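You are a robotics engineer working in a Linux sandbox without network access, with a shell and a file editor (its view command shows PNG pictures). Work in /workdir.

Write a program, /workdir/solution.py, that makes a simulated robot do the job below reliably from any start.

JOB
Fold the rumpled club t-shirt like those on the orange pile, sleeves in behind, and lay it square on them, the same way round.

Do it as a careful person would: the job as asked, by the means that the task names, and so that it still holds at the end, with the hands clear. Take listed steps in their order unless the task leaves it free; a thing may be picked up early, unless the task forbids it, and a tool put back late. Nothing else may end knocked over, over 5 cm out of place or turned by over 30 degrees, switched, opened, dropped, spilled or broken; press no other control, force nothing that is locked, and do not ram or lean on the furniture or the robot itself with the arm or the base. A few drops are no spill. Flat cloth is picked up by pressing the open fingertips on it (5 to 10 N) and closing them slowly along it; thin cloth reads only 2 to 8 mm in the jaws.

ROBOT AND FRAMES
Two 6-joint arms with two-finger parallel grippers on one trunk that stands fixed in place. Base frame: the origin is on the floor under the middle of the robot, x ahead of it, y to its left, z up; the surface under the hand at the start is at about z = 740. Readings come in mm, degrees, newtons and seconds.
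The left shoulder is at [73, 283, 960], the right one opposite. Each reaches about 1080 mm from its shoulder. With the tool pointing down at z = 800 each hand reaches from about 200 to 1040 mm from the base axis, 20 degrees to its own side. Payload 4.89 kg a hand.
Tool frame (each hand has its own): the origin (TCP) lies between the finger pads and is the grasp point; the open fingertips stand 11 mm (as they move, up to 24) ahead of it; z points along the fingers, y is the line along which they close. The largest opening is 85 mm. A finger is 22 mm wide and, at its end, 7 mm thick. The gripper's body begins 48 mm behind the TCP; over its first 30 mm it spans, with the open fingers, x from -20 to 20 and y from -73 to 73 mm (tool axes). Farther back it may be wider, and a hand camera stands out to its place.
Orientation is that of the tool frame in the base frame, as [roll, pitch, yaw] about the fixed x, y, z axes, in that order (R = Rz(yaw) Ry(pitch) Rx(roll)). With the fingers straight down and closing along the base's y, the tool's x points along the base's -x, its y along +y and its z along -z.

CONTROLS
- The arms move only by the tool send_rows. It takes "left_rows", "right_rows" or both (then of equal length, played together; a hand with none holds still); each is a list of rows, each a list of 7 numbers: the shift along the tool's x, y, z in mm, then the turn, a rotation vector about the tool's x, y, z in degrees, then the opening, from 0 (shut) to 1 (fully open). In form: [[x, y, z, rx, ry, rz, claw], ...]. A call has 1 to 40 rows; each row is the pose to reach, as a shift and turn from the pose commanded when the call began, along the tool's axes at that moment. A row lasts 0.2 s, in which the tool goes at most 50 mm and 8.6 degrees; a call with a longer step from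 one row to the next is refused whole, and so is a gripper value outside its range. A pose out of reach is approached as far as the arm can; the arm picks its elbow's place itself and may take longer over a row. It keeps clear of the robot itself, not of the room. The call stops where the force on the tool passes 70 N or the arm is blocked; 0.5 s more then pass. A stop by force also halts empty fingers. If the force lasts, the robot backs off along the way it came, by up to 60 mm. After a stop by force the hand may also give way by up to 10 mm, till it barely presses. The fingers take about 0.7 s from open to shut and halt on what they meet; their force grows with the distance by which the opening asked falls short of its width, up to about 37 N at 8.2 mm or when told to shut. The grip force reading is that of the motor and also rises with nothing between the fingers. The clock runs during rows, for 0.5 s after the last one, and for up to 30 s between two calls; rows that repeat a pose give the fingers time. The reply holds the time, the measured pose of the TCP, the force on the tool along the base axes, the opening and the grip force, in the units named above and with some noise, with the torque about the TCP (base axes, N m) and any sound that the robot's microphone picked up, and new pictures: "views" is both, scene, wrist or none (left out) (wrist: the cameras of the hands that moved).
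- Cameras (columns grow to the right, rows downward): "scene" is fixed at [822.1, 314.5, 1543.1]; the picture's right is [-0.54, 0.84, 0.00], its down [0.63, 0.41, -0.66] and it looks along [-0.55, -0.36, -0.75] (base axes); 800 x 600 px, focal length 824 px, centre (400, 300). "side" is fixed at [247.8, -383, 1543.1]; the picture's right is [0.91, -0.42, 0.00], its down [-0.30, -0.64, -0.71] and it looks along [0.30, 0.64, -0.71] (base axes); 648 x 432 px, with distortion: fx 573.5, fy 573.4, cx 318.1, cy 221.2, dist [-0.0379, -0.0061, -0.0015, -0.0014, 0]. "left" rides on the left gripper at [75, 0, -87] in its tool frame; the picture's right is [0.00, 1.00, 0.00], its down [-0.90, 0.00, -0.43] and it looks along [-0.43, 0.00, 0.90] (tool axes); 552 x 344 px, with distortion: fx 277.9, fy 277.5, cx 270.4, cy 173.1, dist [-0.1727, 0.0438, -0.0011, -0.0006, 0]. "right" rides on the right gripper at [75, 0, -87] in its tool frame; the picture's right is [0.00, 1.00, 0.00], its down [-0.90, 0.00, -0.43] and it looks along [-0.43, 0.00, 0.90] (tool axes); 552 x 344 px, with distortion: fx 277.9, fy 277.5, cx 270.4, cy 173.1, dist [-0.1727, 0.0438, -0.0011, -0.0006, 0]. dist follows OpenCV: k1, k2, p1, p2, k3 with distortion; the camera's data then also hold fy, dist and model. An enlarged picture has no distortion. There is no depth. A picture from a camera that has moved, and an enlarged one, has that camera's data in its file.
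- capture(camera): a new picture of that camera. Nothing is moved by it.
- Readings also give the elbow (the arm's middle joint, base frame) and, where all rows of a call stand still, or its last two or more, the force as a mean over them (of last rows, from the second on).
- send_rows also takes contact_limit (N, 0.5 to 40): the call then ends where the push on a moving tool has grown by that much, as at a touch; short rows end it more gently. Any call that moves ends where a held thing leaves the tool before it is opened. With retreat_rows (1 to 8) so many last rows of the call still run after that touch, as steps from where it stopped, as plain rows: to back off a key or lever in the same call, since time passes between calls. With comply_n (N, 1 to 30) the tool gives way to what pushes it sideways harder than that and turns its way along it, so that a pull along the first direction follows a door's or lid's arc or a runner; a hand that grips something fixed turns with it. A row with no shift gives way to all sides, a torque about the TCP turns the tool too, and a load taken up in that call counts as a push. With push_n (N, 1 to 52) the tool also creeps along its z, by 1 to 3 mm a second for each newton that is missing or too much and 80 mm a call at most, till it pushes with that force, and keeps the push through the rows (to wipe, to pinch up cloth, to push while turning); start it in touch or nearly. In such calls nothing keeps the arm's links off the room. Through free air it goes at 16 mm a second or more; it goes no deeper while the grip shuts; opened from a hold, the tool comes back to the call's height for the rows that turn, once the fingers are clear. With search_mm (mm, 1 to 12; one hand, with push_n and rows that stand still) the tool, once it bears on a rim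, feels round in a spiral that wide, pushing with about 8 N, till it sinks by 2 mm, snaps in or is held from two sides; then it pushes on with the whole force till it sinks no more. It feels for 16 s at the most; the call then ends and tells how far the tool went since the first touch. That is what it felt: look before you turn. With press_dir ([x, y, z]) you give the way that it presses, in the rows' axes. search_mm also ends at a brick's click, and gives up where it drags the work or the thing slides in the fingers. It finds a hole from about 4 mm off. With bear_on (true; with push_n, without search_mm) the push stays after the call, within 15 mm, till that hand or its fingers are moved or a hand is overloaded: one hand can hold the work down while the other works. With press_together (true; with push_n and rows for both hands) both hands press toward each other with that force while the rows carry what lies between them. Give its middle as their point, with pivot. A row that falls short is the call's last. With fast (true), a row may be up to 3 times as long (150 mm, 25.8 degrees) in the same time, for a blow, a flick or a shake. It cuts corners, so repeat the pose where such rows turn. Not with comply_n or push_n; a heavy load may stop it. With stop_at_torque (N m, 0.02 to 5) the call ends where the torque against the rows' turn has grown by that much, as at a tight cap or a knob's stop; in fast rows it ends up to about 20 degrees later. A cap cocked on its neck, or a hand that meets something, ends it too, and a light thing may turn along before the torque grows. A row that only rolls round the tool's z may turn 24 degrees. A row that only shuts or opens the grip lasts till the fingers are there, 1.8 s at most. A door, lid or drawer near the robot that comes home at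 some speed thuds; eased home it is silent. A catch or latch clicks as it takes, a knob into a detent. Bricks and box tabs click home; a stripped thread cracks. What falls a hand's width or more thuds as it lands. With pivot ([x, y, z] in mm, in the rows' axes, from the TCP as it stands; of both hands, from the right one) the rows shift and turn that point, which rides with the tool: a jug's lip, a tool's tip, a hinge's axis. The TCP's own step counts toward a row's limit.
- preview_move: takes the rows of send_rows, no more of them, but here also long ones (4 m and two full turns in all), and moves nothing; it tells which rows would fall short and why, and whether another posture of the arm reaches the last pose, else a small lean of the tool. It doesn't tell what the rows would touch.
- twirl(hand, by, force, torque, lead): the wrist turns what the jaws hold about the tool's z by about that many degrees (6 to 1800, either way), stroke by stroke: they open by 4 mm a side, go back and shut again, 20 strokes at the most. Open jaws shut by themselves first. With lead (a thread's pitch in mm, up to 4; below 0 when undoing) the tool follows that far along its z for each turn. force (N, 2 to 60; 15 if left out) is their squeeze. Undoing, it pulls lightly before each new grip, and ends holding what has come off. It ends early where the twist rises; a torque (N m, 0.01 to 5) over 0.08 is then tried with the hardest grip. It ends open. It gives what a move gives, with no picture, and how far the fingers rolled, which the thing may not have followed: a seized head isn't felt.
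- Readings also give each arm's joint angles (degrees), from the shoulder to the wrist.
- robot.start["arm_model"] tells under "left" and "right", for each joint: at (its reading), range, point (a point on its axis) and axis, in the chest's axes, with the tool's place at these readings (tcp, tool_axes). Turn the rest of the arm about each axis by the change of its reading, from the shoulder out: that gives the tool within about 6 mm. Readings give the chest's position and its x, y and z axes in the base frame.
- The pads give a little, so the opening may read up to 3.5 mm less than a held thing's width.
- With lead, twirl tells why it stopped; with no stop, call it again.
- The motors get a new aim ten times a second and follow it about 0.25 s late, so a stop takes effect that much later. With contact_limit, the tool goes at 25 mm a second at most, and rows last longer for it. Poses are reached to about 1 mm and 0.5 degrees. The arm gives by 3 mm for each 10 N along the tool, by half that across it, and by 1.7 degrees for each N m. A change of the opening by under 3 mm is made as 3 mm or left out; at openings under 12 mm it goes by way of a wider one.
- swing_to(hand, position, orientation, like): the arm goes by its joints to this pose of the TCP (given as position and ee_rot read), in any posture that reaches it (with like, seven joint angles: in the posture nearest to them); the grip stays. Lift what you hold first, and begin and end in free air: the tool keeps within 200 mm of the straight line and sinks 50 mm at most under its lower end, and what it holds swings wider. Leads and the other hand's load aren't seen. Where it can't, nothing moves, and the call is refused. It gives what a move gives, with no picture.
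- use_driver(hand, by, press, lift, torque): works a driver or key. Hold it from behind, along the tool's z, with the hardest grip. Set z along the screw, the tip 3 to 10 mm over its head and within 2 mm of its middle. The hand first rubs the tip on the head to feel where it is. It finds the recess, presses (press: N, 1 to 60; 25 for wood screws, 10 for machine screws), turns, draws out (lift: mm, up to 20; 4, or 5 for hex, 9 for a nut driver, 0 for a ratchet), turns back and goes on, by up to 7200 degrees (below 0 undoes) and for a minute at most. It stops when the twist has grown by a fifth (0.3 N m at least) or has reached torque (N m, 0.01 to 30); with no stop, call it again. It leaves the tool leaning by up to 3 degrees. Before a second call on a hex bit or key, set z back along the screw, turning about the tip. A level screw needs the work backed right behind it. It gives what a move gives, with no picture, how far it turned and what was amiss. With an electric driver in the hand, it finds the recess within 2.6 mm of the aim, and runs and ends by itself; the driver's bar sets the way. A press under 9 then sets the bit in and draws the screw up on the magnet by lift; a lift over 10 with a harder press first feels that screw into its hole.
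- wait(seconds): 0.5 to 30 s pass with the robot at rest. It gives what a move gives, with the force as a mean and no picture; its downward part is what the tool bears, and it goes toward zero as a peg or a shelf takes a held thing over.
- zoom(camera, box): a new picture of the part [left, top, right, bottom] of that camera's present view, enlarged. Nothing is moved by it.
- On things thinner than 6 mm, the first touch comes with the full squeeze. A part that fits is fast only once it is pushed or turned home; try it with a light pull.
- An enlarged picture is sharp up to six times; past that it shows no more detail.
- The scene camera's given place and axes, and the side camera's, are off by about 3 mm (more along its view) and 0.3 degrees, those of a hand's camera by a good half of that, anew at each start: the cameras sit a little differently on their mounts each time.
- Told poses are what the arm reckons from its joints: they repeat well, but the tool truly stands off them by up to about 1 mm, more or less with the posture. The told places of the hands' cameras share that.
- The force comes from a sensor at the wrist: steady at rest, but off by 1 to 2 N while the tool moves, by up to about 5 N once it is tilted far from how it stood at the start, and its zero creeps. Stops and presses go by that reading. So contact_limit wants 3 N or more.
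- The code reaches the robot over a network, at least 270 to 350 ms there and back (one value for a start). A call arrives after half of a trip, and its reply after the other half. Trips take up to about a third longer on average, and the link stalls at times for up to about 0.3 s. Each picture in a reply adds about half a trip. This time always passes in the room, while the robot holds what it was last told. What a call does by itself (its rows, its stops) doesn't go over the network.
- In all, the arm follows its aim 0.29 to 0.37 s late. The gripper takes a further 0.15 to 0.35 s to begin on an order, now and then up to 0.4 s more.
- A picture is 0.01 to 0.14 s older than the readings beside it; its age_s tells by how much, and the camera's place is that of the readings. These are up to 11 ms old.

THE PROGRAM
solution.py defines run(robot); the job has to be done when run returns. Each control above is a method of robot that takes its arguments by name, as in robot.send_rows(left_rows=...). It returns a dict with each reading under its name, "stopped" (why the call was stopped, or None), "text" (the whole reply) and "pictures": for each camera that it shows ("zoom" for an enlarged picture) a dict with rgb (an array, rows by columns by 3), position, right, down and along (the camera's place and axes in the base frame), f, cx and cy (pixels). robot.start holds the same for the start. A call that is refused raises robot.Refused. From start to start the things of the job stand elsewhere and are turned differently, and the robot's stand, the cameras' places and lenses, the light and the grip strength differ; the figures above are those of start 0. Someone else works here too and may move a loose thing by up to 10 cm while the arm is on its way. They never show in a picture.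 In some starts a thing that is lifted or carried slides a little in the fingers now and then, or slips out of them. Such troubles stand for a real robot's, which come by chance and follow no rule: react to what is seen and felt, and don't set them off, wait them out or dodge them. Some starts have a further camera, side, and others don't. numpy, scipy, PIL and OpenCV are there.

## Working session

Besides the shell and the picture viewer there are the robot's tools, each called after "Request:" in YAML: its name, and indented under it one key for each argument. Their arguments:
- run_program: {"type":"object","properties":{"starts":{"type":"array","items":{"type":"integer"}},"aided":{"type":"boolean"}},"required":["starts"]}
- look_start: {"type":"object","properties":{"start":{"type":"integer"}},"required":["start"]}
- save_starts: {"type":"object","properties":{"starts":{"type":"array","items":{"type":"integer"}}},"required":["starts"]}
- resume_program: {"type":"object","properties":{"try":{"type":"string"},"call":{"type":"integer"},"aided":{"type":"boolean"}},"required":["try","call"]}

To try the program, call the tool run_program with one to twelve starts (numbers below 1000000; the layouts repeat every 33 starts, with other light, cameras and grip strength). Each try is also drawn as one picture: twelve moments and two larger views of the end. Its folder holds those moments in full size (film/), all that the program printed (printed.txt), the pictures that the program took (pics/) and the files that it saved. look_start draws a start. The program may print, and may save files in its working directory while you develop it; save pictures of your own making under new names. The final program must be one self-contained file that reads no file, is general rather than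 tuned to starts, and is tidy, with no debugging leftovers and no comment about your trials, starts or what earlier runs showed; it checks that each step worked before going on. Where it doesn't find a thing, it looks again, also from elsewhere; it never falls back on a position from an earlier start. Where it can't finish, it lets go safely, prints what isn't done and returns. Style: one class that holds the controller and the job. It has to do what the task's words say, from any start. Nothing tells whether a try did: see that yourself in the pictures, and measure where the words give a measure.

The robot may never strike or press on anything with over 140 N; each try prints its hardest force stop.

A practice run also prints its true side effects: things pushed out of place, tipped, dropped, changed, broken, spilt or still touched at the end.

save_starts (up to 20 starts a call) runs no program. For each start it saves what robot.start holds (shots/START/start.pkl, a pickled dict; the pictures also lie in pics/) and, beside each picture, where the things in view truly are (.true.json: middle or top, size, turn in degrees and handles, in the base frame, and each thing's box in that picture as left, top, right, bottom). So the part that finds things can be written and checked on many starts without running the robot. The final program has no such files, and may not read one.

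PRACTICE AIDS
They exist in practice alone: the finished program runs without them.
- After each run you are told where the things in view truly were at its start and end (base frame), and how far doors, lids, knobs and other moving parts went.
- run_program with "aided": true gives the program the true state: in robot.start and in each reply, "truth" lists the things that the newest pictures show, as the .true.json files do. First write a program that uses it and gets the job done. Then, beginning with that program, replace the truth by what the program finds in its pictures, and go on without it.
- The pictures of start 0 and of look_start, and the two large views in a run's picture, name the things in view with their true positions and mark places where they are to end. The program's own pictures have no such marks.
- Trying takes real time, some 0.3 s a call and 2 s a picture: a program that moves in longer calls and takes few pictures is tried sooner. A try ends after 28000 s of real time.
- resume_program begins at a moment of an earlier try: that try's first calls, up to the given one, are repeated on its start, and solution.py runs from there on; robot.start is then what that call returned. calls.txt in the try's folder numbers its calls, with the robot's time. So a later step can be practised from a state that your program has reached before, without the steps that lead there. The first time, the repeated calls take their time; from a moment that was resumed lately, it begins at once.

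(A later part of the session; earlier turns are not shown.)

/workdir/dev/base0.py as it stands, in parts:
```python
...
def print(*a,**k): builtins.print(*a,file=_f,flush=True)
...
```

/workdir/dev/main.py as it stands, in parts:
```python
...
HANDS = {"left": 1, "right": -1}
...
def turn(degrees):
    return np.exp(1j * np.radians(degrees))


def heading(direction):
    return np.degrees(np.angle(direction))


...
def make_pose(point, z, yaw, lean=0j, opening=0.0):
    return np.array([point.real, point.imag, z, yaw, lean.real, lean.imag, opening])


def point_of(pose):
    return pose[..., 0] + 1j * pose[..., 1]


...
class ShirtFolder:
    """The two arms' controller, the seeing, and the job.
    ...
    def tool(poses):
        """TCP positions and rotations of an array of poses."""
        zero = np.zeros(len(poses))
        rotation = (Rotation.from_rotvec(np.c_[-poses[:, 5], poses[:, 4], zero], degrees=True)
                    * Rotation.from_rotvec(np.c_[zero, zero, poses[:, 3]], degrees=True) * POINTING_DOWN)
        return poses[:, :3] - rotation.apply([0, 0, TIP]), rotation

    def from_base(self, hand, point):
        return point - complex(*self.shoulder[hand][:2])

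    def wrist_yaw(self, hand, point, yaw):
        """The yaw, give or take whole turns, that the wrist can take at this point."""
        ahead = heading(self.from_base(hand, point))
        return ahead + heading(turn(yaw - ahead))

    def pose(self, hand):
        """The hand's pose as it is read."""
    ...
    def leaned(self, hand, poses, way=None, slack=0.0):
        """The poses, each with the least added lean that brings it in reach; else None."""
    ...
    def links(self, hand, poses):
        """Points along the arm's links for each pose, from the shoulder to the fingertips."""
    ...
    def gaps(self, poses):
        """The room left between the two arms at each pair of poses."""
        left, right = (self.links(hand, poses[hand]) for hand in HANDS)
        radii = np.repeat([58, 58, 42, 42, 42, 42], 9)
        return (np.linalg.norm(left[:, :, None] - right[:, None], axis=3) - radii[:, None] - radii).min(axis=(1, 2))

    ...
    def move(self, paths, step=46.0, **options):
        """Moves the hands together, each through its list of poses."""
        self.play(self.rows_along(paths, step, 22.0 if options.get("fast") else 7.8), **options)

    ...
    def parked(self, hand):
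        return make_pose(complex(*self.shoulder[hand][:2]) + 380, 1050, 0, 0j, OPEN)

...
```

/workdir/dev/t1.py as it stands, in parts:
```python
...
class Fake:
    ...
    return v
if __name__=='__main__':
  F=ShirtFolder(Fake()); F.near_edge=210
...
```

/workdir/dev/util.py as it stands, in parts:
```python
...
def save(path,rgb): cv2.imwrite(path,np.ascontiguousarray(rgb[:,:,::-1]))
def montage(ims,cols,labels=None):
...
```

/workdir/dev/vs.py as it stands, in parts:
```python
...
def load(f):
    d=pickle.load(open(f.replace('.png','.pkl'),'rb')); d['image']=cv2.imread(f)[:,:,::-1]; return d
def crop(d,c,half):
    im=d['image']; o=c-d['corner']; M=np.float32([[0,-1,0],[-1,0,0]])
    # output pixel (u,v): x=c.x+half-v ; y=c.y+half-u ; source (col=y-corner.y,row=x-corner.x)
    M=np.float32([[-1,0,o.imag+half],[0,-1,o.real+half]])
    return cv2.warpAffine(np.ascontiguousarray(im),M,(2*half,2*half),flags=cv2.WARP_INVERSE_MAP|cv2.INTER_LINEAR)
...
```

```bash
cd /workdir/runs/012_start2; sed "s/'truth': .*//" printed.txt | cut -c1-900 | grep -v "force\|torque\|width\|chest"
```

```text
[[-170.0, 170.0], [-95.0, 112.0], [0.0, 0.0], [2.0, 164.0], [-66.0, 273.0], [-170.0, 170.0], [-175.0, 175.0]]
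== flap2 gaps [116. 125. 111.  93.  70.  46.  23.   7.   5.   9.  24.] {'stopped': None, 'text': 'left hand would fall short: row 11 (row 11: the arm would meet the other arm; short by 15.0 mm and 1.0 degrees; another posture of the arm reaches the last pose)\nright hand would fall short: row 7, 8, 9, 10, 11 (row 7: the arm would meet the other arm; short by 6.0 mm and 0.0 degrees; another posture of the arm reaches the last pose)', 'left hand would fall short': 'row 11 (row 11: the arm would meet the other arm; short by 15.0 mm and 1.0 degrees; another posture of the arm reaches the last pose)', 'right hand would fall short': 'row 7, 8, 9, 10, 11 (row 7: the arm would meet the other arm; short by 6.0 mm and 0.0 degrees; another posture of the arm reaches the last pose)', 
    the left hand fell short t: 9.3
left_position: [865.9, 199.5, 855.4]
left_ee_rot: [-165.0, -0.1, -179.9]
left_joint angles: [1.7, 53.0, 0.0, 55.9, 109.3, 75.0, 1.8]
left_elbow: [399.1, 402.8, 1215.9]
right_position: [521.6, 246.7, 893.3]
right_ee_rot: [179.9, -0.3, -179.1]
right_joint angles: [45.7, 49.2, 0.0, 56.0, 105.0, 89.8, 44.8]
right_elbow: [279.9, -184.9, 1237.9]
right hand out of reach, approached as far as the arm can: row 25 (row 25: the arm would meet the other arm; short by 15.0 mm and 0.0 degrees)
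left joints allow a turn about the tool's z of: [170.0, -170.0]
right joints allow a turn about the tool's z of: [130.0, -220.0]
== toss15 gaps [24.] {'stopped': None, 'text': 'left hand would fall short: row 1 (row 1: the arm would meet the other arm; short by 12.0 mm and 1.0 degrees; another posture of the arm reaches the last pose)\nright hand would fall short: row 1 (row 1: the arm would meet the other arm; short by 24.0 mm and 0.0 degrees; another posture of the arm reaches the last pose)', 'left hand would fall short': 'row 1 (row 1: the arm would meet the other arm; short by 12.0 mm and 1.0 degrees; another posture of the arm reaches the last pose)', 'right hand would fall short': 'row 1 (row 1: the arm would meet the other arm; short by 24.0 mm and 0.0 degrees; another posture of the arm reaches the last pose)', 
    the right hand fell short t: 19.2
left_position: [961.3, 482.1, 895.2]
left_ee_rot: [-176.2, 0.4, -124.9]
left_joint angles: [-13.1, 65.8, 0.0, 24.5, 93.2, 87.5, 42.0]
left_elbow: [439.2, 500.9, 1134.0]
right_position: [532.5, 247.5, 897.7]
right_ee_rot: [178.2, 7.0, -169.3]
right_joint angles: [46.0, 46.7, 0.0, 61.9, 115.3, 92.6, 35.1]
right_elbow: [269.9, -191.9, 1251.0]
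right hand out of reach, approached as far as the arm can: row 16 (row 16: the arm would meet the other arm; short by 17.0 mm and 1.0 degrees)
left joints allow a turn about the tool's z of: [210.0, -130.0]
right joints allow a turn about the tool's z of: [140.0, -210.0]
== wrist gaps [209. -87.] {'stopped': None, 'text': 'left hand would fall short: row 2 (row 2: the arm would meet the other arm; short by 181.0 mm and 1.0 degrees; another posture of the arm reaches the last pose)\nright hand would fall short: row 2 (row 2: the arm would meet the other arm; short by 174.0 mm and 5.0 degrees; no clear posture reaches the last pose from here)', 'left hand would fall short': 'row 2 (row 2: the arm would meet the other arm; short by 181.0 mm and 1.0 degrees; another posture of the arm reaches the last pose)', 'right hand would fall short': 'row 2 (row 2: the arm would meet the other arm; short by 174.0 mm and 5.0 degrees; no clear posture reaches the last pose from here)', 
    the left hand fell short t: 30.5
left_position: [284.8, 583.6, 1111.6]
left_ee_rot: [179.7, -0.1, 71.8]
left_joint angles: [-65.1, -35.4, 0.0, 118.5, 83.2, 89.7, -173.3]
left_elbow: [-37.1, 194.1, 1306.1]
left hand out of reach, approached as far as the arm can: row 22 (row 22: the arm would meet the other arm; short by 16.0 mm and 5.0 degrees)
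right_position: [284.1, 253.2, 1105.7]
right_ee_rot: [-179.3, 2.5, -82.4]
right_joint angles: [60.4, 27.2, 0.0, 62.1, 91.6, 89.1, -37.2]
right_elbow: [150.0, -247.9, 1338.0]
right hand out of reach, approached as far as the arm can: row 22 (row 22: the arm would meet the other arm; short by 8.0 mm and 3.0 degrees)
left joints allow a turn about the tool's z of: [0.0, -
```

```bash
cd /workdir/dev; python3 - <<'E'
from vs import *
ims=[];lab=[]
for k in (11,17,1):
    fs=sorted(glob.glob(f'../runs/011_start{k}/v*.png'))
    for f,h in ((fs[0],160),(fs[-3],290),(fs[-2],160),(fs[-1],160)):
        d=load(f); c=d['corner']+d['shape'][0]/2*(1+1j)
        ims.append(cv2.resize(crop(d,c,h),(440,440),interpolation=cv2.INTER_CUBIC)); lab.append(f'{k} '+os.path.basename(f))
save('../pics/a.png',montage(ims,4,lab))
E
grep -A14 "EVENT stack" ../runs/011_start11/log.txt | cut -c1-220; grep -A9 "EVENT fold_in_half" ../runs/011_start11/log.txt | cut -c1-220; grep "LOOK 7" ../runs/011_start11/log.txt | cut -c1-50
```

```text
[121 180] EVENT stack
[122 189]   play 13   | l [544, 134, 868, -87, -3, 0] w52.1 g0 F[0, 0, 0] | r [552, -23, 867, 93, -3, 0] w51.7 g0 F[0, -1, 0]
[123 191]   play 5   | l [546, 134, 741, -87, -4, 0] w52.8 g2 F[0, 1, 8] | r [553, -22, 742, 93, -3, 0] w52.8 g2 F[1, 0, 10]
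[124 194]   play 10 {'push_n': 6}  | l [569, 135, 748, -87, -3, 0] w4.8 g32 F[-2, -1, 5] | r [577, -21, 748, 93, -3, 0] w6.8 g17 F[-3, 0, 8]
[125 201]   play 28   | l [587, -326, 1043, -98, -12, 10] w4.0 g32 F[0, 0, 0] | r [562, -480, 1045, 83, -6, 1] w6.5 g15 F[0, -1, 0]
[126 205]   play 16   | l [357, -296, 795, -98, -6, 1] w4.4 g32 F[3, -1, 4] | r [335, -450, 796, 83, 0, 0] w6.5 g15 F[2, -1, 2]
[127 207]   play 4   | l [356, -295, 795, -98, -6, 1] w42.4 g0 F[0, 0, -1] | r [335, -450, 798, 83, 0, 0] w42.4 g0 F[0, -1, 0]
[128 208]   play 2   | l [345, -294, 870, -98, 0, 0] w42.4 g0 F[0, 0, -1] | r [324, -448, 870, 82, 0, 0] w42.4 g0 F[0, -1, 0]
[129 213]   play 17   | r [476, -386, 1129, 0, 14, 0] w85.1 g0 F[0, 0, 0] | l [440, 420, 1050, 0, 0, 0] w85.1 g0 F[0, 0, 0]
[134 213] pile (np.complex128(447.7-383.4j), np.float64(-4.0), 249, 216, 9, np.complex128(387-372j)) 780.3 [([450.0, -385.0, 771.0], -97.0), ([459.0, -388.0, 750.0], -100.0)]
[134 213] END namespace(middle=np.complex128(447.68265803824755-383.38001414251534j), axis=np.complex128(0.997585581832941-0.0694478719546726j), length=np.float64(249.13664858529296), width=np.float64(216.3385597237285),
[105 155] EVENT fold_in_half
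[106 163]   play 12   | l [318, 129, 868, -88, -3, 0] w50.4 g0 F[0, 0, 0] | r [319, -26, 868, 92, -3, 0] w50.0 g0 F[0, -1, 0]
[107 165]   play 5   | l [319, 128, 739, -88, -3, 0] w50.7 g0 F[0, 0, 4] | r [319, -26, 740, 92, -3, 0] w50.4 g1 F[-1, -1, 6]
[108 168]   play 10 {'push_n': 6}  | l [343, 128, 744, -88, -3, 0] w3.6 g32 F[-2, -1, 6] | r [344, -25, 744, 92, -3, -1] w4.4 g32 F[-3, 0, 6]
[109 173]   play 18   | l [734, 141, 761, -88, 10, 0] w3.6 g32 F[0, 0, 0] | r [744, -12, 761, 92, 10, 1] w4.4 g32 F[0, 1, 2]
[110 175]   play 4   | l [733, 141, 764, -88, 10, 0] w32.5 g0 F[1, 0, 0] | r [743, -12, 763, 92, 10, 1] w32.5 g0 F[0, 0, 1]
[111 177]   play 4   | l [768, 143, 870, -88, 0, 0] w32.5 g0 F[0, 0, 0] | r [778, -11, 870, 92, 0, 0] w32.5 g0 F[-1, 0, 0]
[112 180]   play 12   | l [629, 162, 1265, 0, 8, 0] w85.1 g0 F[0, 0, 0] | r [474, -384, 1130, 0, 14, 0] w84.7 g0 F[0, 0, 1]
[117 180] pile (np.complex128(445.2-386.2j), np.float64(-7.5), 228, 203, 1, np.complex128(386-369j)) 780.3 [([450.0, -385.0, 771.0], -97.0), ([459.0, -388.0, 750.0], -100.0)]
[121 180] LOOK 7 (np.int64(45224), True, np.complex128(611.4229027929338+64.61565724968989j)) [{'name': 'orange t-shirt', 'centre': [660.0, 63.0, 752.0], 'top_z': 784.0, 'own_corners': [[777.0, 89.0, 756.0], [775.0, 36.0
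[121 180] LOOK 7 (np.int64(45224), True, np.comple
```

View /workdir/pics/a.png

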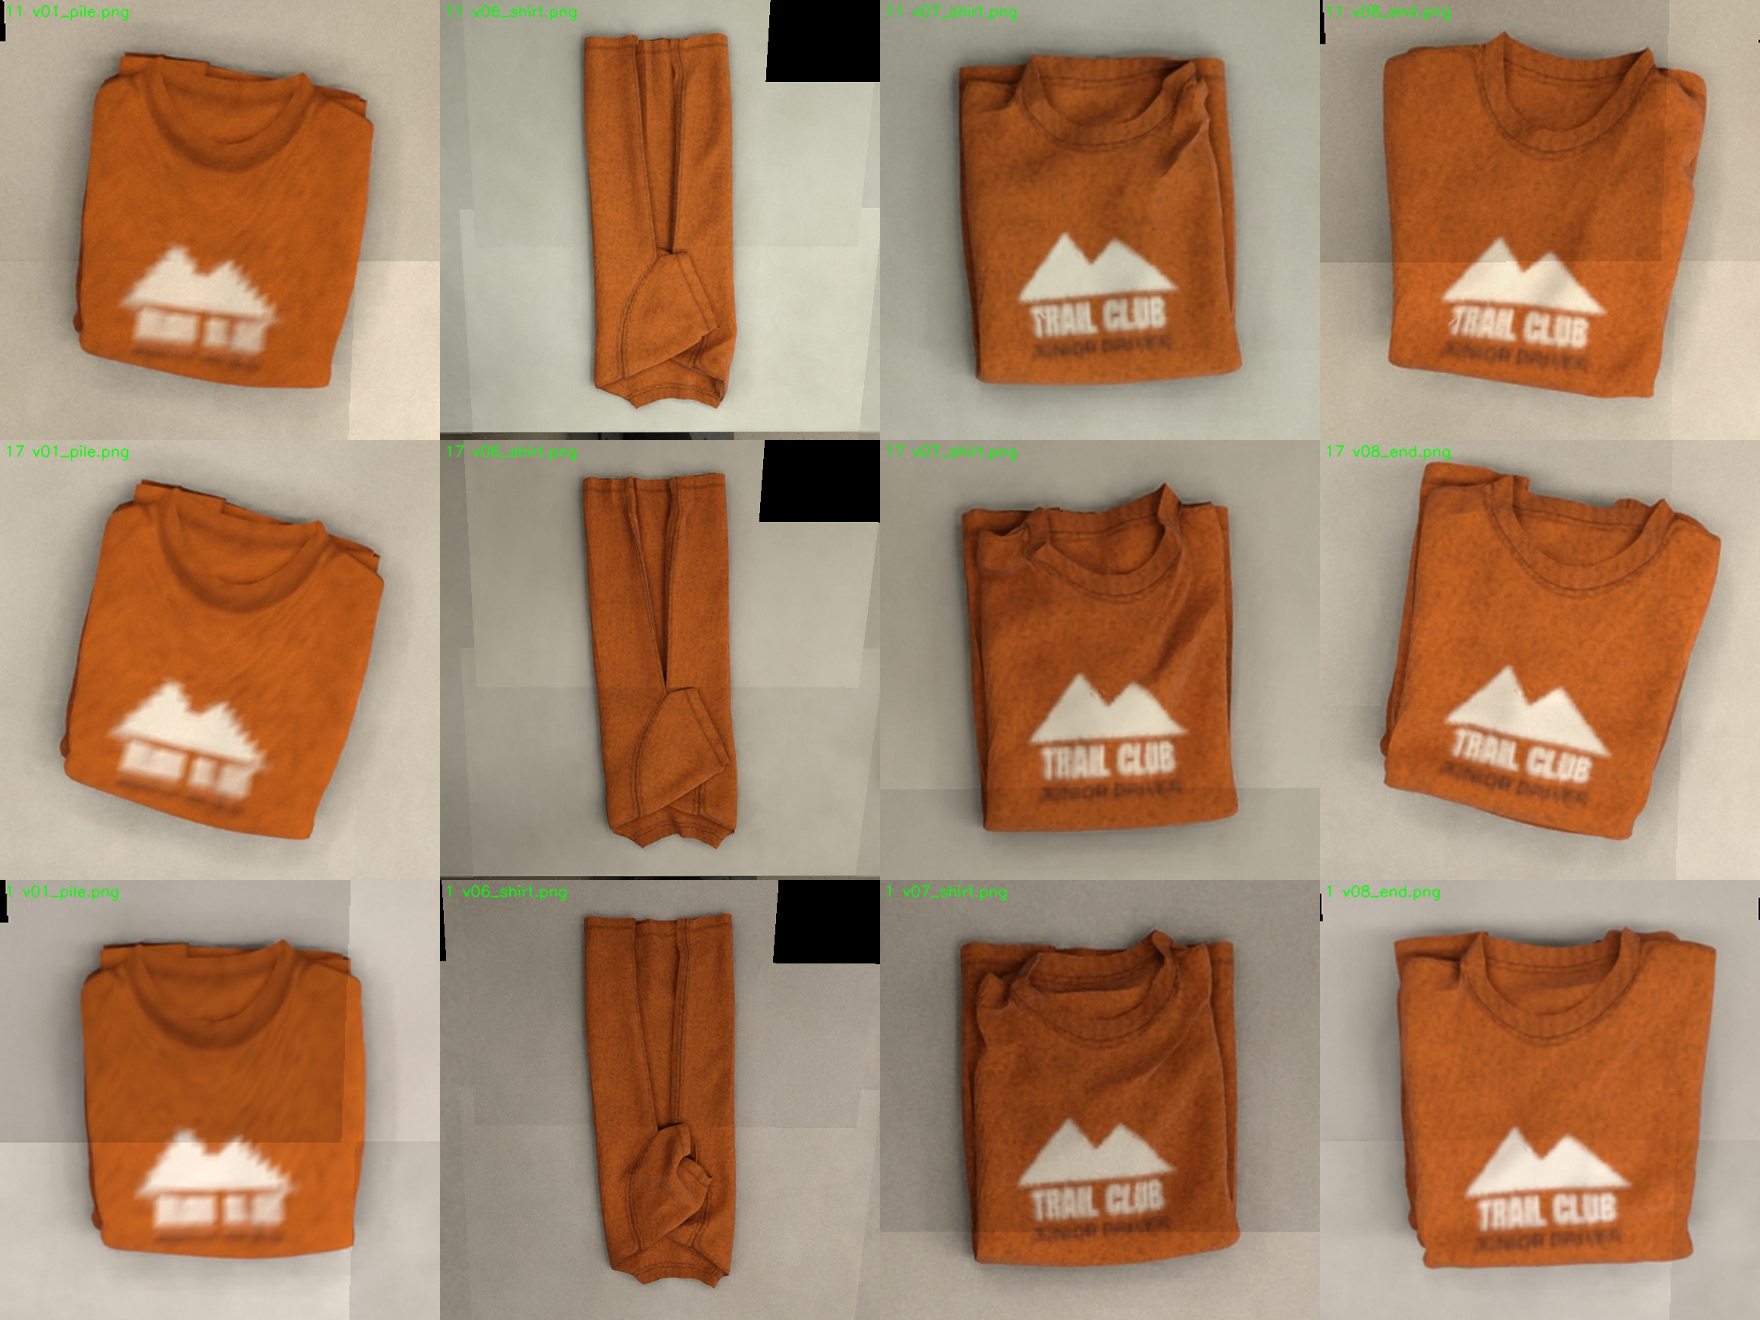

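```bash
cd /workdir/dev; python3 vs.py 011 0,1,7,11,3,8,13,17 shirt 6 320 300 2,3,4
```

```text
(no output)
```

View /workdir/pics/a.png

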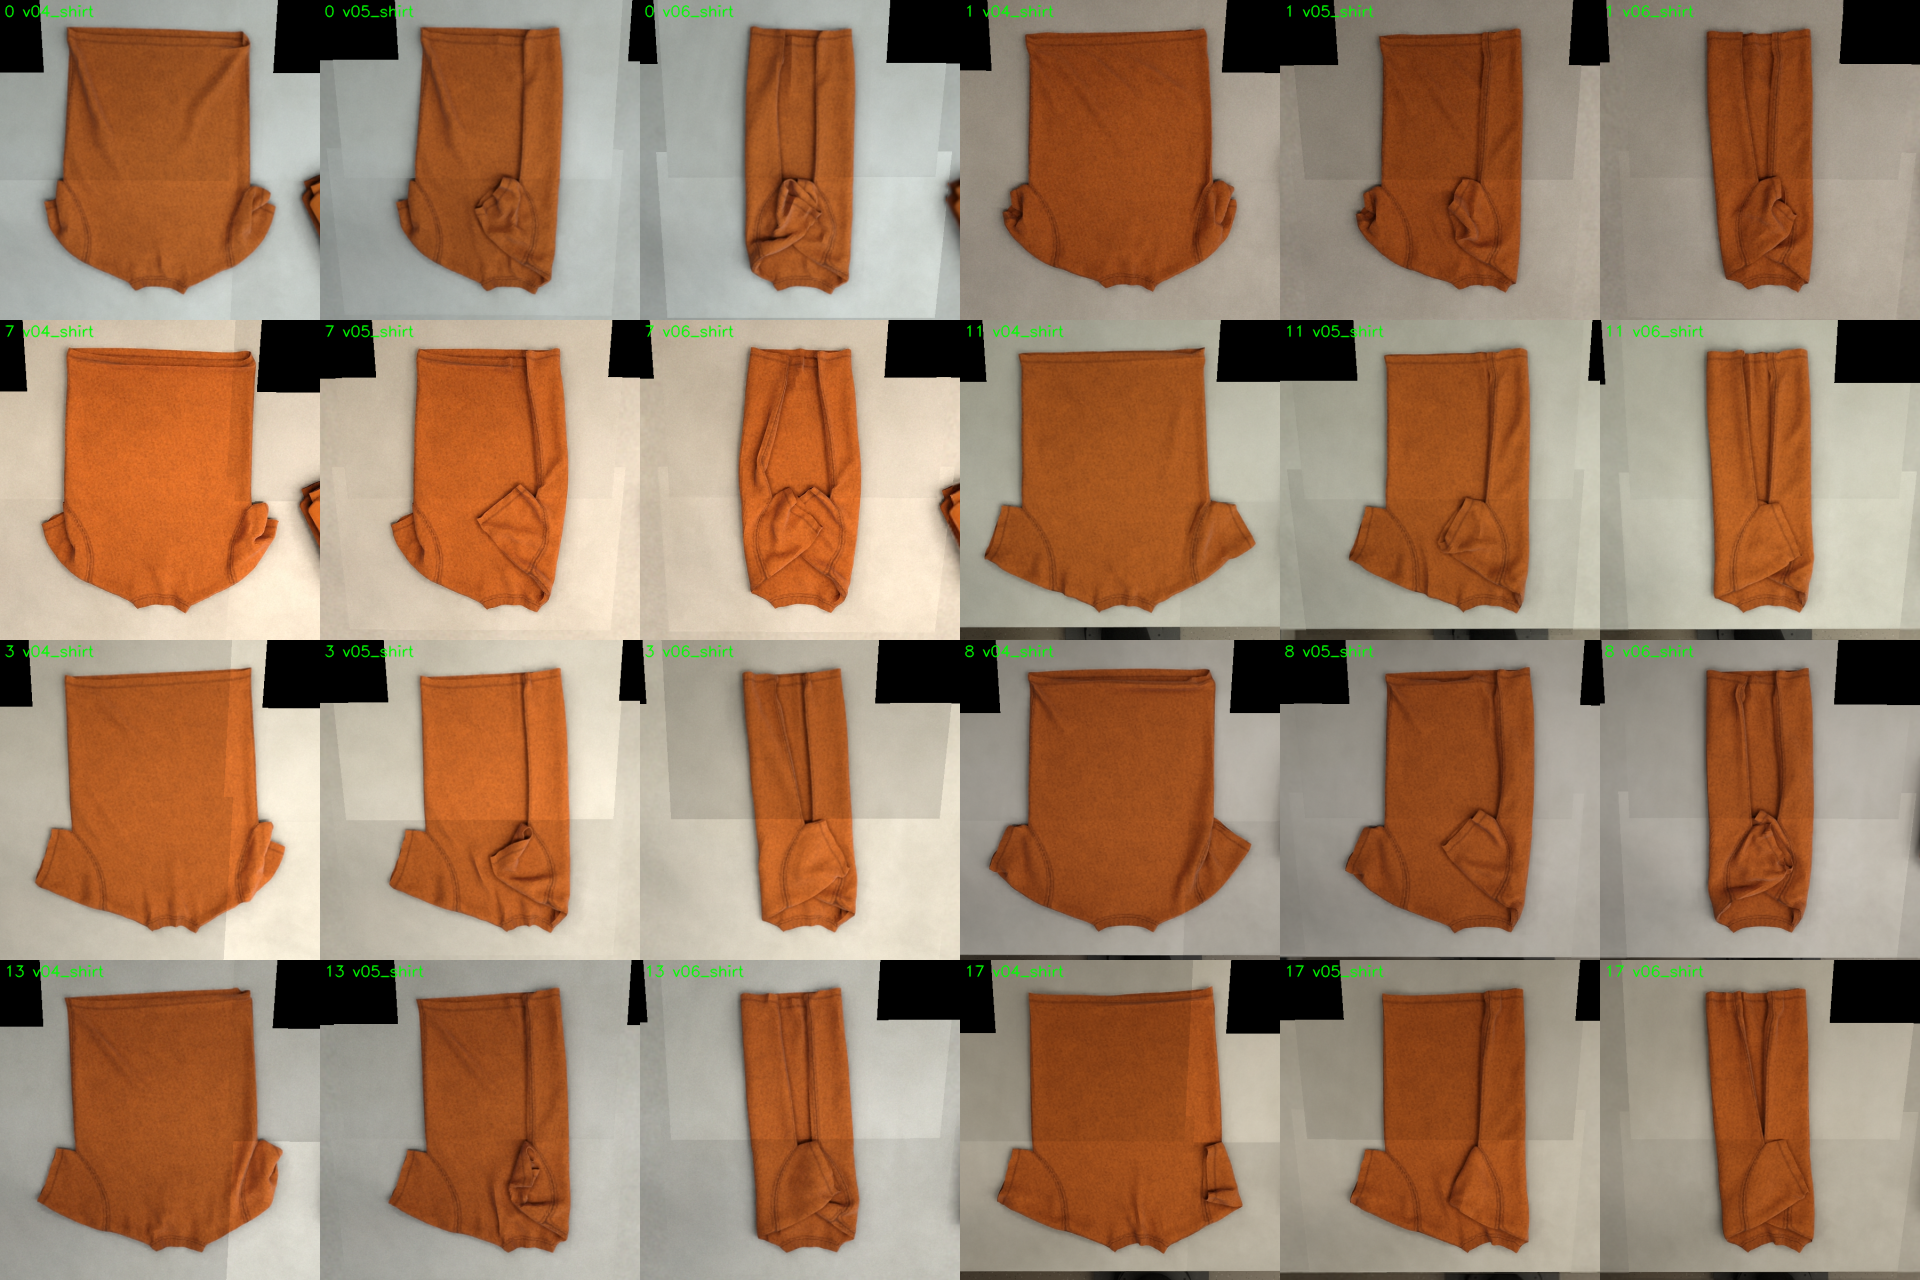

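```bash
cd /workdir/dev; cat > probe3.py <<'E'


def run(robot):
    import pickle, re
    d = ShirtFolder(robot)
    d.move({h: [d.parked(h)] for h in HANDS})
    rng = np.random.default_rng(int(robot.start["left_position"][0]))
    start = {h: d.pose(h) for h in HANDS}
    out = []
    while len(out) < 400:
        goal = {}
        mid = complex(rng.uniform(300, 850), rng.uniform(-450, 550))
        kind = rng.integers(3)
        across = [1j * turn(rng.uniform(-25, 25)) * rng.uniform(0, 150), turn(rng.uniform(-40, 40)) * rng.uniform(280, 400) * np.sign(mid.imag), turn(rng.uniform(0, 360)) * rng.uniform(50, 450)][kind]
        z = rng.choice([760, 760, 850, 1000, 1280])
        for h, s in HANDS.items():
            p = mid + s * across / 2
            yaw = d.wrist_yaw(h, p, rng.choice([-90 * s, 0, rng.uniform(-140, 140)]) + rng.uniform(-15, 15))
            goal[h] = make_pose(p, z + rng.uniform(0, 50), yaw, turn(rng.uniform(0, 360)) * rng.choice([0, 10, 30]), 0)
        if any(abs(goal[h][3] - heading(d.from_base(h, point_of(goal[h])))) > 140 or goal[h][0] < 270 for h in HANDS):
            continue
        legs = {h: d.leaned(h, np.linspace(start[h], goal[h], 200)) for h in HANDS}
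        if any(l is None for l in legs.values()):
            continue
        g = d.gaps(legs)
        if g.min() > 20 or g[:20].min() < 110:
            continue
        a = np.argmax(g < 100); b = np.argmax(g < max(-15, g.min() + 1))
        idx = np.r_[np.linspace(0, a, 6)[1:-1], np.linspace(a, b, 36)].round().astype(int)
        call = {}
        for h in HANDS:
            position, rotation = d.tool(legs[h][idx])
            origin, axes = d.tool(start[h][None])
            back = axes[0].inv()
            call[h + "_rows"] = np.c_[back.apply(position - origin), (back * rotation).as_rotvec(degrees=True), np.zeros(40)].tolist()
        try:
            r = robot.preview_move(**call)
        except robot.Refused as e:
            continue
        out.append(({h: legs[h][idx] for h in HANDS}, r["text"]))
    pickle.dump(out, open("probe3.pkl", "wb"))
    print(out[0][1][:300])
E
cat main.py probe3.py > ../solution.py
```

```text
(no output)
```

Request:
run_program:
  starts: [2,0]
  aided: true

```text
start 2: the program ran to its end; ended at 147 s after 401 calls; force stops 0; side effects: none; picture: runs/013_start2/film.png
truly, at the start (base frame, mm): orange t-shirt middle [665.0, 166.0, 770.0], its own corners (two of the hem, then the upper outer ends) [[584.0, 167.0, 742.0], [661.0, 135.0, 745.0], [674.0, 80.0, 741.0], [589.0, 239.0, 741.0]], the middle of its top edge [766.0, 166.0, 749.0], 18% lying open; folded orange t-shirt middle [682.0, -155.0, 771.0], turned -85.0 degrees; folded orange t-shirt middle [694.0, -147.0, 750.0], turned -87.0 degrees
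truly, at the end (base frame, mm): orange t-shirt middle [665.0, 166.0, 770.0], its own corners (two of the hem, then the upper outer ends) [[584.0, 167.0, 742.0], [661.0, 135.0, 745.0], [674.0, 80.0, 741.0], [589.0, 239.0, 741.0]], the middle of its top edge [766.0, 166.0, 749.0], 18% lying open
every row is in reach

start 0: the program ran to its end; ended at 177 s after 401 calls; force stops 0; side effects: none; picture: runs/013_start0/film.png
truly, at the start (base frame, mm): orange t-shirt middle [500.0, -5.0, 770.0], its own corners (two of the hem, then the upper outer ends) [[428.0, 30.0, 742.0], [484.0, -31.0, 745.0], [472.0, -87.0, 741.0], [463.0, 93.0, 741.0]], the middle of its top edge [592.0, -48.0, 749.0], 17% lying open; folded orange t-shirt middle [430.0, -277.0, 771.0], turned -68.0 degrees; folded orange t-shirt middle [438.0, -266.0, 750.0], turned -71.0 degrees
truly, at the end (base frame, mm): orange t-shirt middle [500.0, -5.0, 770.0], its own corners (two of the hem, then the upper outer ends) [[428.0, 30.0, 742.0], [484.0, -31.0, 745.0], [472.0, -87.0, 741.0], [463.0, 93.0, 741.0]], the middle of its top edge [592.0, -48.0, 749.0], 17% lying open; folded orange t-shirt middle [430.0, -277.0, 771.0], turned -68.0 degrees; folded orange t-shirt middle [438.0, -266.0, 750.0], turned -71.0 degrees
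every row is in reach
```

```bash
cd /workdir/dev; cat > fit3.py <<'E'
import re,pickle,collections
from util import *
from t1 import Fake
from main import *
F=ShirtFolder(Fake())
data=sum((pickle.load(open(f'../runs/013_start{k}/probe3.pkl','rb')) for k in (0,2)),[])
names=['sh','upper','elbow','fore','wrist','w2','hand']
S=[]
for legs,text in data:
    m=[(int(a),b,float(c)) for a,b,c in re.findall(r'\(row (\d+): ([^;]*); short by ([\d.]+) mm',text)]
    if m:
        row,why,short=min(m)
        if 'other arm' not in why or row<6: continue
    else: row=None
    L,R=(F.links(h,legs[h]) for h in HANDS)
    D=np.linalg.norm(L[:,:,None]-R[:,None],axis=3)
    S.append((legs,D,row))
if __name__=='__main__':
    print(len(S),sum(r is None for _,_,r in S))
    radii=np.repeat([58,58,42,42,42,42],9)
    st=collections.defaultdict(list)
    for legs,D,row in S:
        if row is None: continue
        G=D[row-1]-radii[:,None]-radii; i,j=np.unravel_index(G.argmin(),G.shape)
        st[tuple(sorted((i//9,j//9)))].append(G.min())
    for k,v in sorted(st.items()): print(k,len(v),np.percentile(v,[0,10,50,90,100]).round())
E
python3 fit3.py
```

```text
798 664
(np.int64(0), np.int64(3)) 5 [-8. -1. 17. 37. 41.]
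(np.int64(0), np.int64(4)) 18 [-10.   0.  33.  49.  60.]
(np.int64(0), np.int64(5)) 5 [ 7. 13. 33. 79. 81.]
(np.int64(2), np.int64(3)) 2 [34. 34. 35. 36. 36.]
(np.int64(2), np.int64(4)) 11 [-6. -5.  7. 19. 21.]
(np.int64(2), np.int64(5)) 3 [-8. -8. -6. -1.  0.]
(np.int64(3), np.int64(4)) 31 [-9. -4.  6. 22. 24.]
(np.int64(3), np.int64(5)) 4 [-8. -5.  6. 11. 12.]
(np.int64(4), np.int64(4)) 22 [-9. -9. -6.  2. 16.]
(np.int64(4), np.int64(5)) 13 [-10.  -8.  -7.   2.   8.]
(np.int64(5), np.int64(5)) 20 [-18. -15. -10.  -5.  -0.]
```

```bash
cd /workdir/dev; cat > fit4.py <<'E'
from fit3 import *
from scipy.optimize import minimize
# samples: blocked rows (gap<=0), free rows (gap>0): last free row
B=[];Fr=[]
for legs,D,row in S:
    if row is None: Fr.append({h:legs[h][[-1,-8]] for h in HANDS})
    else:
        B.append({h:legs[h][[row-1]] for h in HANDS}); Fr.append({h:legs[h][[max(row-7,0)]] for h in HANDS})
# real stops
B.append({'left':np.array([[865,170,773,0,0,7,0],[963,480,866,55,-3,5,0],[300,610,949,-110,0,2,0],[291,609,942,-107,0,4,0]],float),'right':np.array([[522,208,814,1,0,6,0],[541,247,878,11,-7,-2,0],[305,281,956,-2,0,0,0],[295,282,947,98,0,-4,0]],float)})
B={h:np.vstack([b[h] for b in B]) for h in HANDS}; Fr={h:np.vstack([b[h] for b in Fr]) for h in HANDS}
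print('real',F.gaps({h:B[h][-4:] for h in HANDS}).round())
LB={h:F.links(h,B[h]) for h in HANDS}; LF={h:F.links(h,Fr[h]) for h in HANDS}
DB=np.linalg.norm(LB['left'][:,:,None]-LB['right'][:,None],axis=3); DF=np.linalg.norm(LF['left'][:,:,None]-LF['right'][:,None],axis=3)
def rad(p): return np.interp(np.arange(54)//9+(np.arange(54)%9)/8,np.arange(7),p)
def gap(D,p): r=rad(p); return (D-r[:,None]-r).min(axis=(1,2))
def loss(p): return 8*(np.maximum(gap(DB,p)+3,0)**1.5).sum()+(np.maximum(-gap(DF,p),0)**1.5).sum()
r=minimize(loss,[70,70,50,50,45,40,35],method='Powell',options=dict(maxfev=1500)); p=r.x
print(p.round(),r.fun); print(np.percentile(gap(DB,p),[0,10,50,90,95,100]).round(),np.percentile(gap(DF,p),[0,1,5,10,50]).round()); print(gap(DB,p)[-4:].round())
g=gap(DB,p); rr=rad(p)
for i in np.argsort(-g)[:14]:
    G=DB[i]-rr[:,None]-rr; a,b=np.unravel_index(G.argmin(),G.shape); print(round(g[i]),round(a//9+a%9/8,1),round(b//9+b%9/8,1),B['left'][i].round()[:6],B['right'][i].round()[:6])
E
python3 fit4.py
```

```text
real [37. 52. 41. 34.]
[89. 86. 13. 76. 49. 40. 32.] 58822.69025149298
[-45. -13.  -2.  13.  19.  58.] [-53. -46. -23. -18.   6.]
[ 3. 26.  5. -0.]
58 1.0 5.5 [ 452.  682. 1285.  105.   -2.    8.] [ 326.  240. 1272.  -10.   -8.   -4.]
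50 0.5 5.0 [575. 450. 908. -30. -10.  25.] [301. 244. 910. -30.  -3.  -8.]
34 0.9 5.0 [ 581.  473. 1019.    4.   12.   15.] [ 380.  183. 1037.   -5.  -17.    9.]
26 1.0 5.0 [963. 480. 866.  55.  -3.   5.] [541. 247. 878.  11.  -7.  -2.]
20 5.0 5.0 [699. -89. 921. -78.  -7. -21.] [ 667. -383.  937.    6.   -3.   22.]
19 4.4 0.9 [ 584. -251.  899.  -44.  -22.  -13.] [ 889. -467.  910.   73.   -7.    5.]
19 4.0 5.0 [688. 327. 882. -16.  -0.   0.] [474. 167. 864.  50.  12.  15.]
19 5.0 4.0 [332. -32. 837. -28.   8. -21.] [ 549. -165.  848.   70.   -0.   -0.]
18 4.0 5.0 [830. 191. 846. -75.  -0.   0.] [562.  86. 831.  61.  21.  11.]
17 5.0 4.0 [ 425. -168.  821.  -10.   16.  -18.] [ 652. -301.  831. -100.    1.   -8.]
17 0.4 4.5 [341. 500. 851. -64.  -1.  22.] [333. 264. 838.   1.  -7.   3.]
14 4.0 5.0 [586. 384. 929. -62.   7.   3.] [441. 318. 925.  77.  -0.  -0.]
13 5.1 4.9 [ 652. -185.  842.    4.   -8.   -3.] [ 671. -395.  829.   79.  -11.   23.]
13 4.9 0.8 [ 457. -287.  825.  -40.   -8.    2.] [ 754. -385.  825.   70.   21.  -12.]
```

```bash
cd /workdir/dev; python3 - <<'E'
from util import *
ims=[];lab=[]
for k in (0,3,5,8,10,15,18,16,19):
    f=glob.glob(f'../shots/{k}/pics/*scene.png')[0]
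    ims.append(cv2.resize(cv2.imread(f)[:,:,::-1],(600,450),interpolation=cv2.INTER_AREA)); lab.append(str(k))
save('../pics/b.png',montage(ims,3,lab))
E
```

```text
(no output)
```

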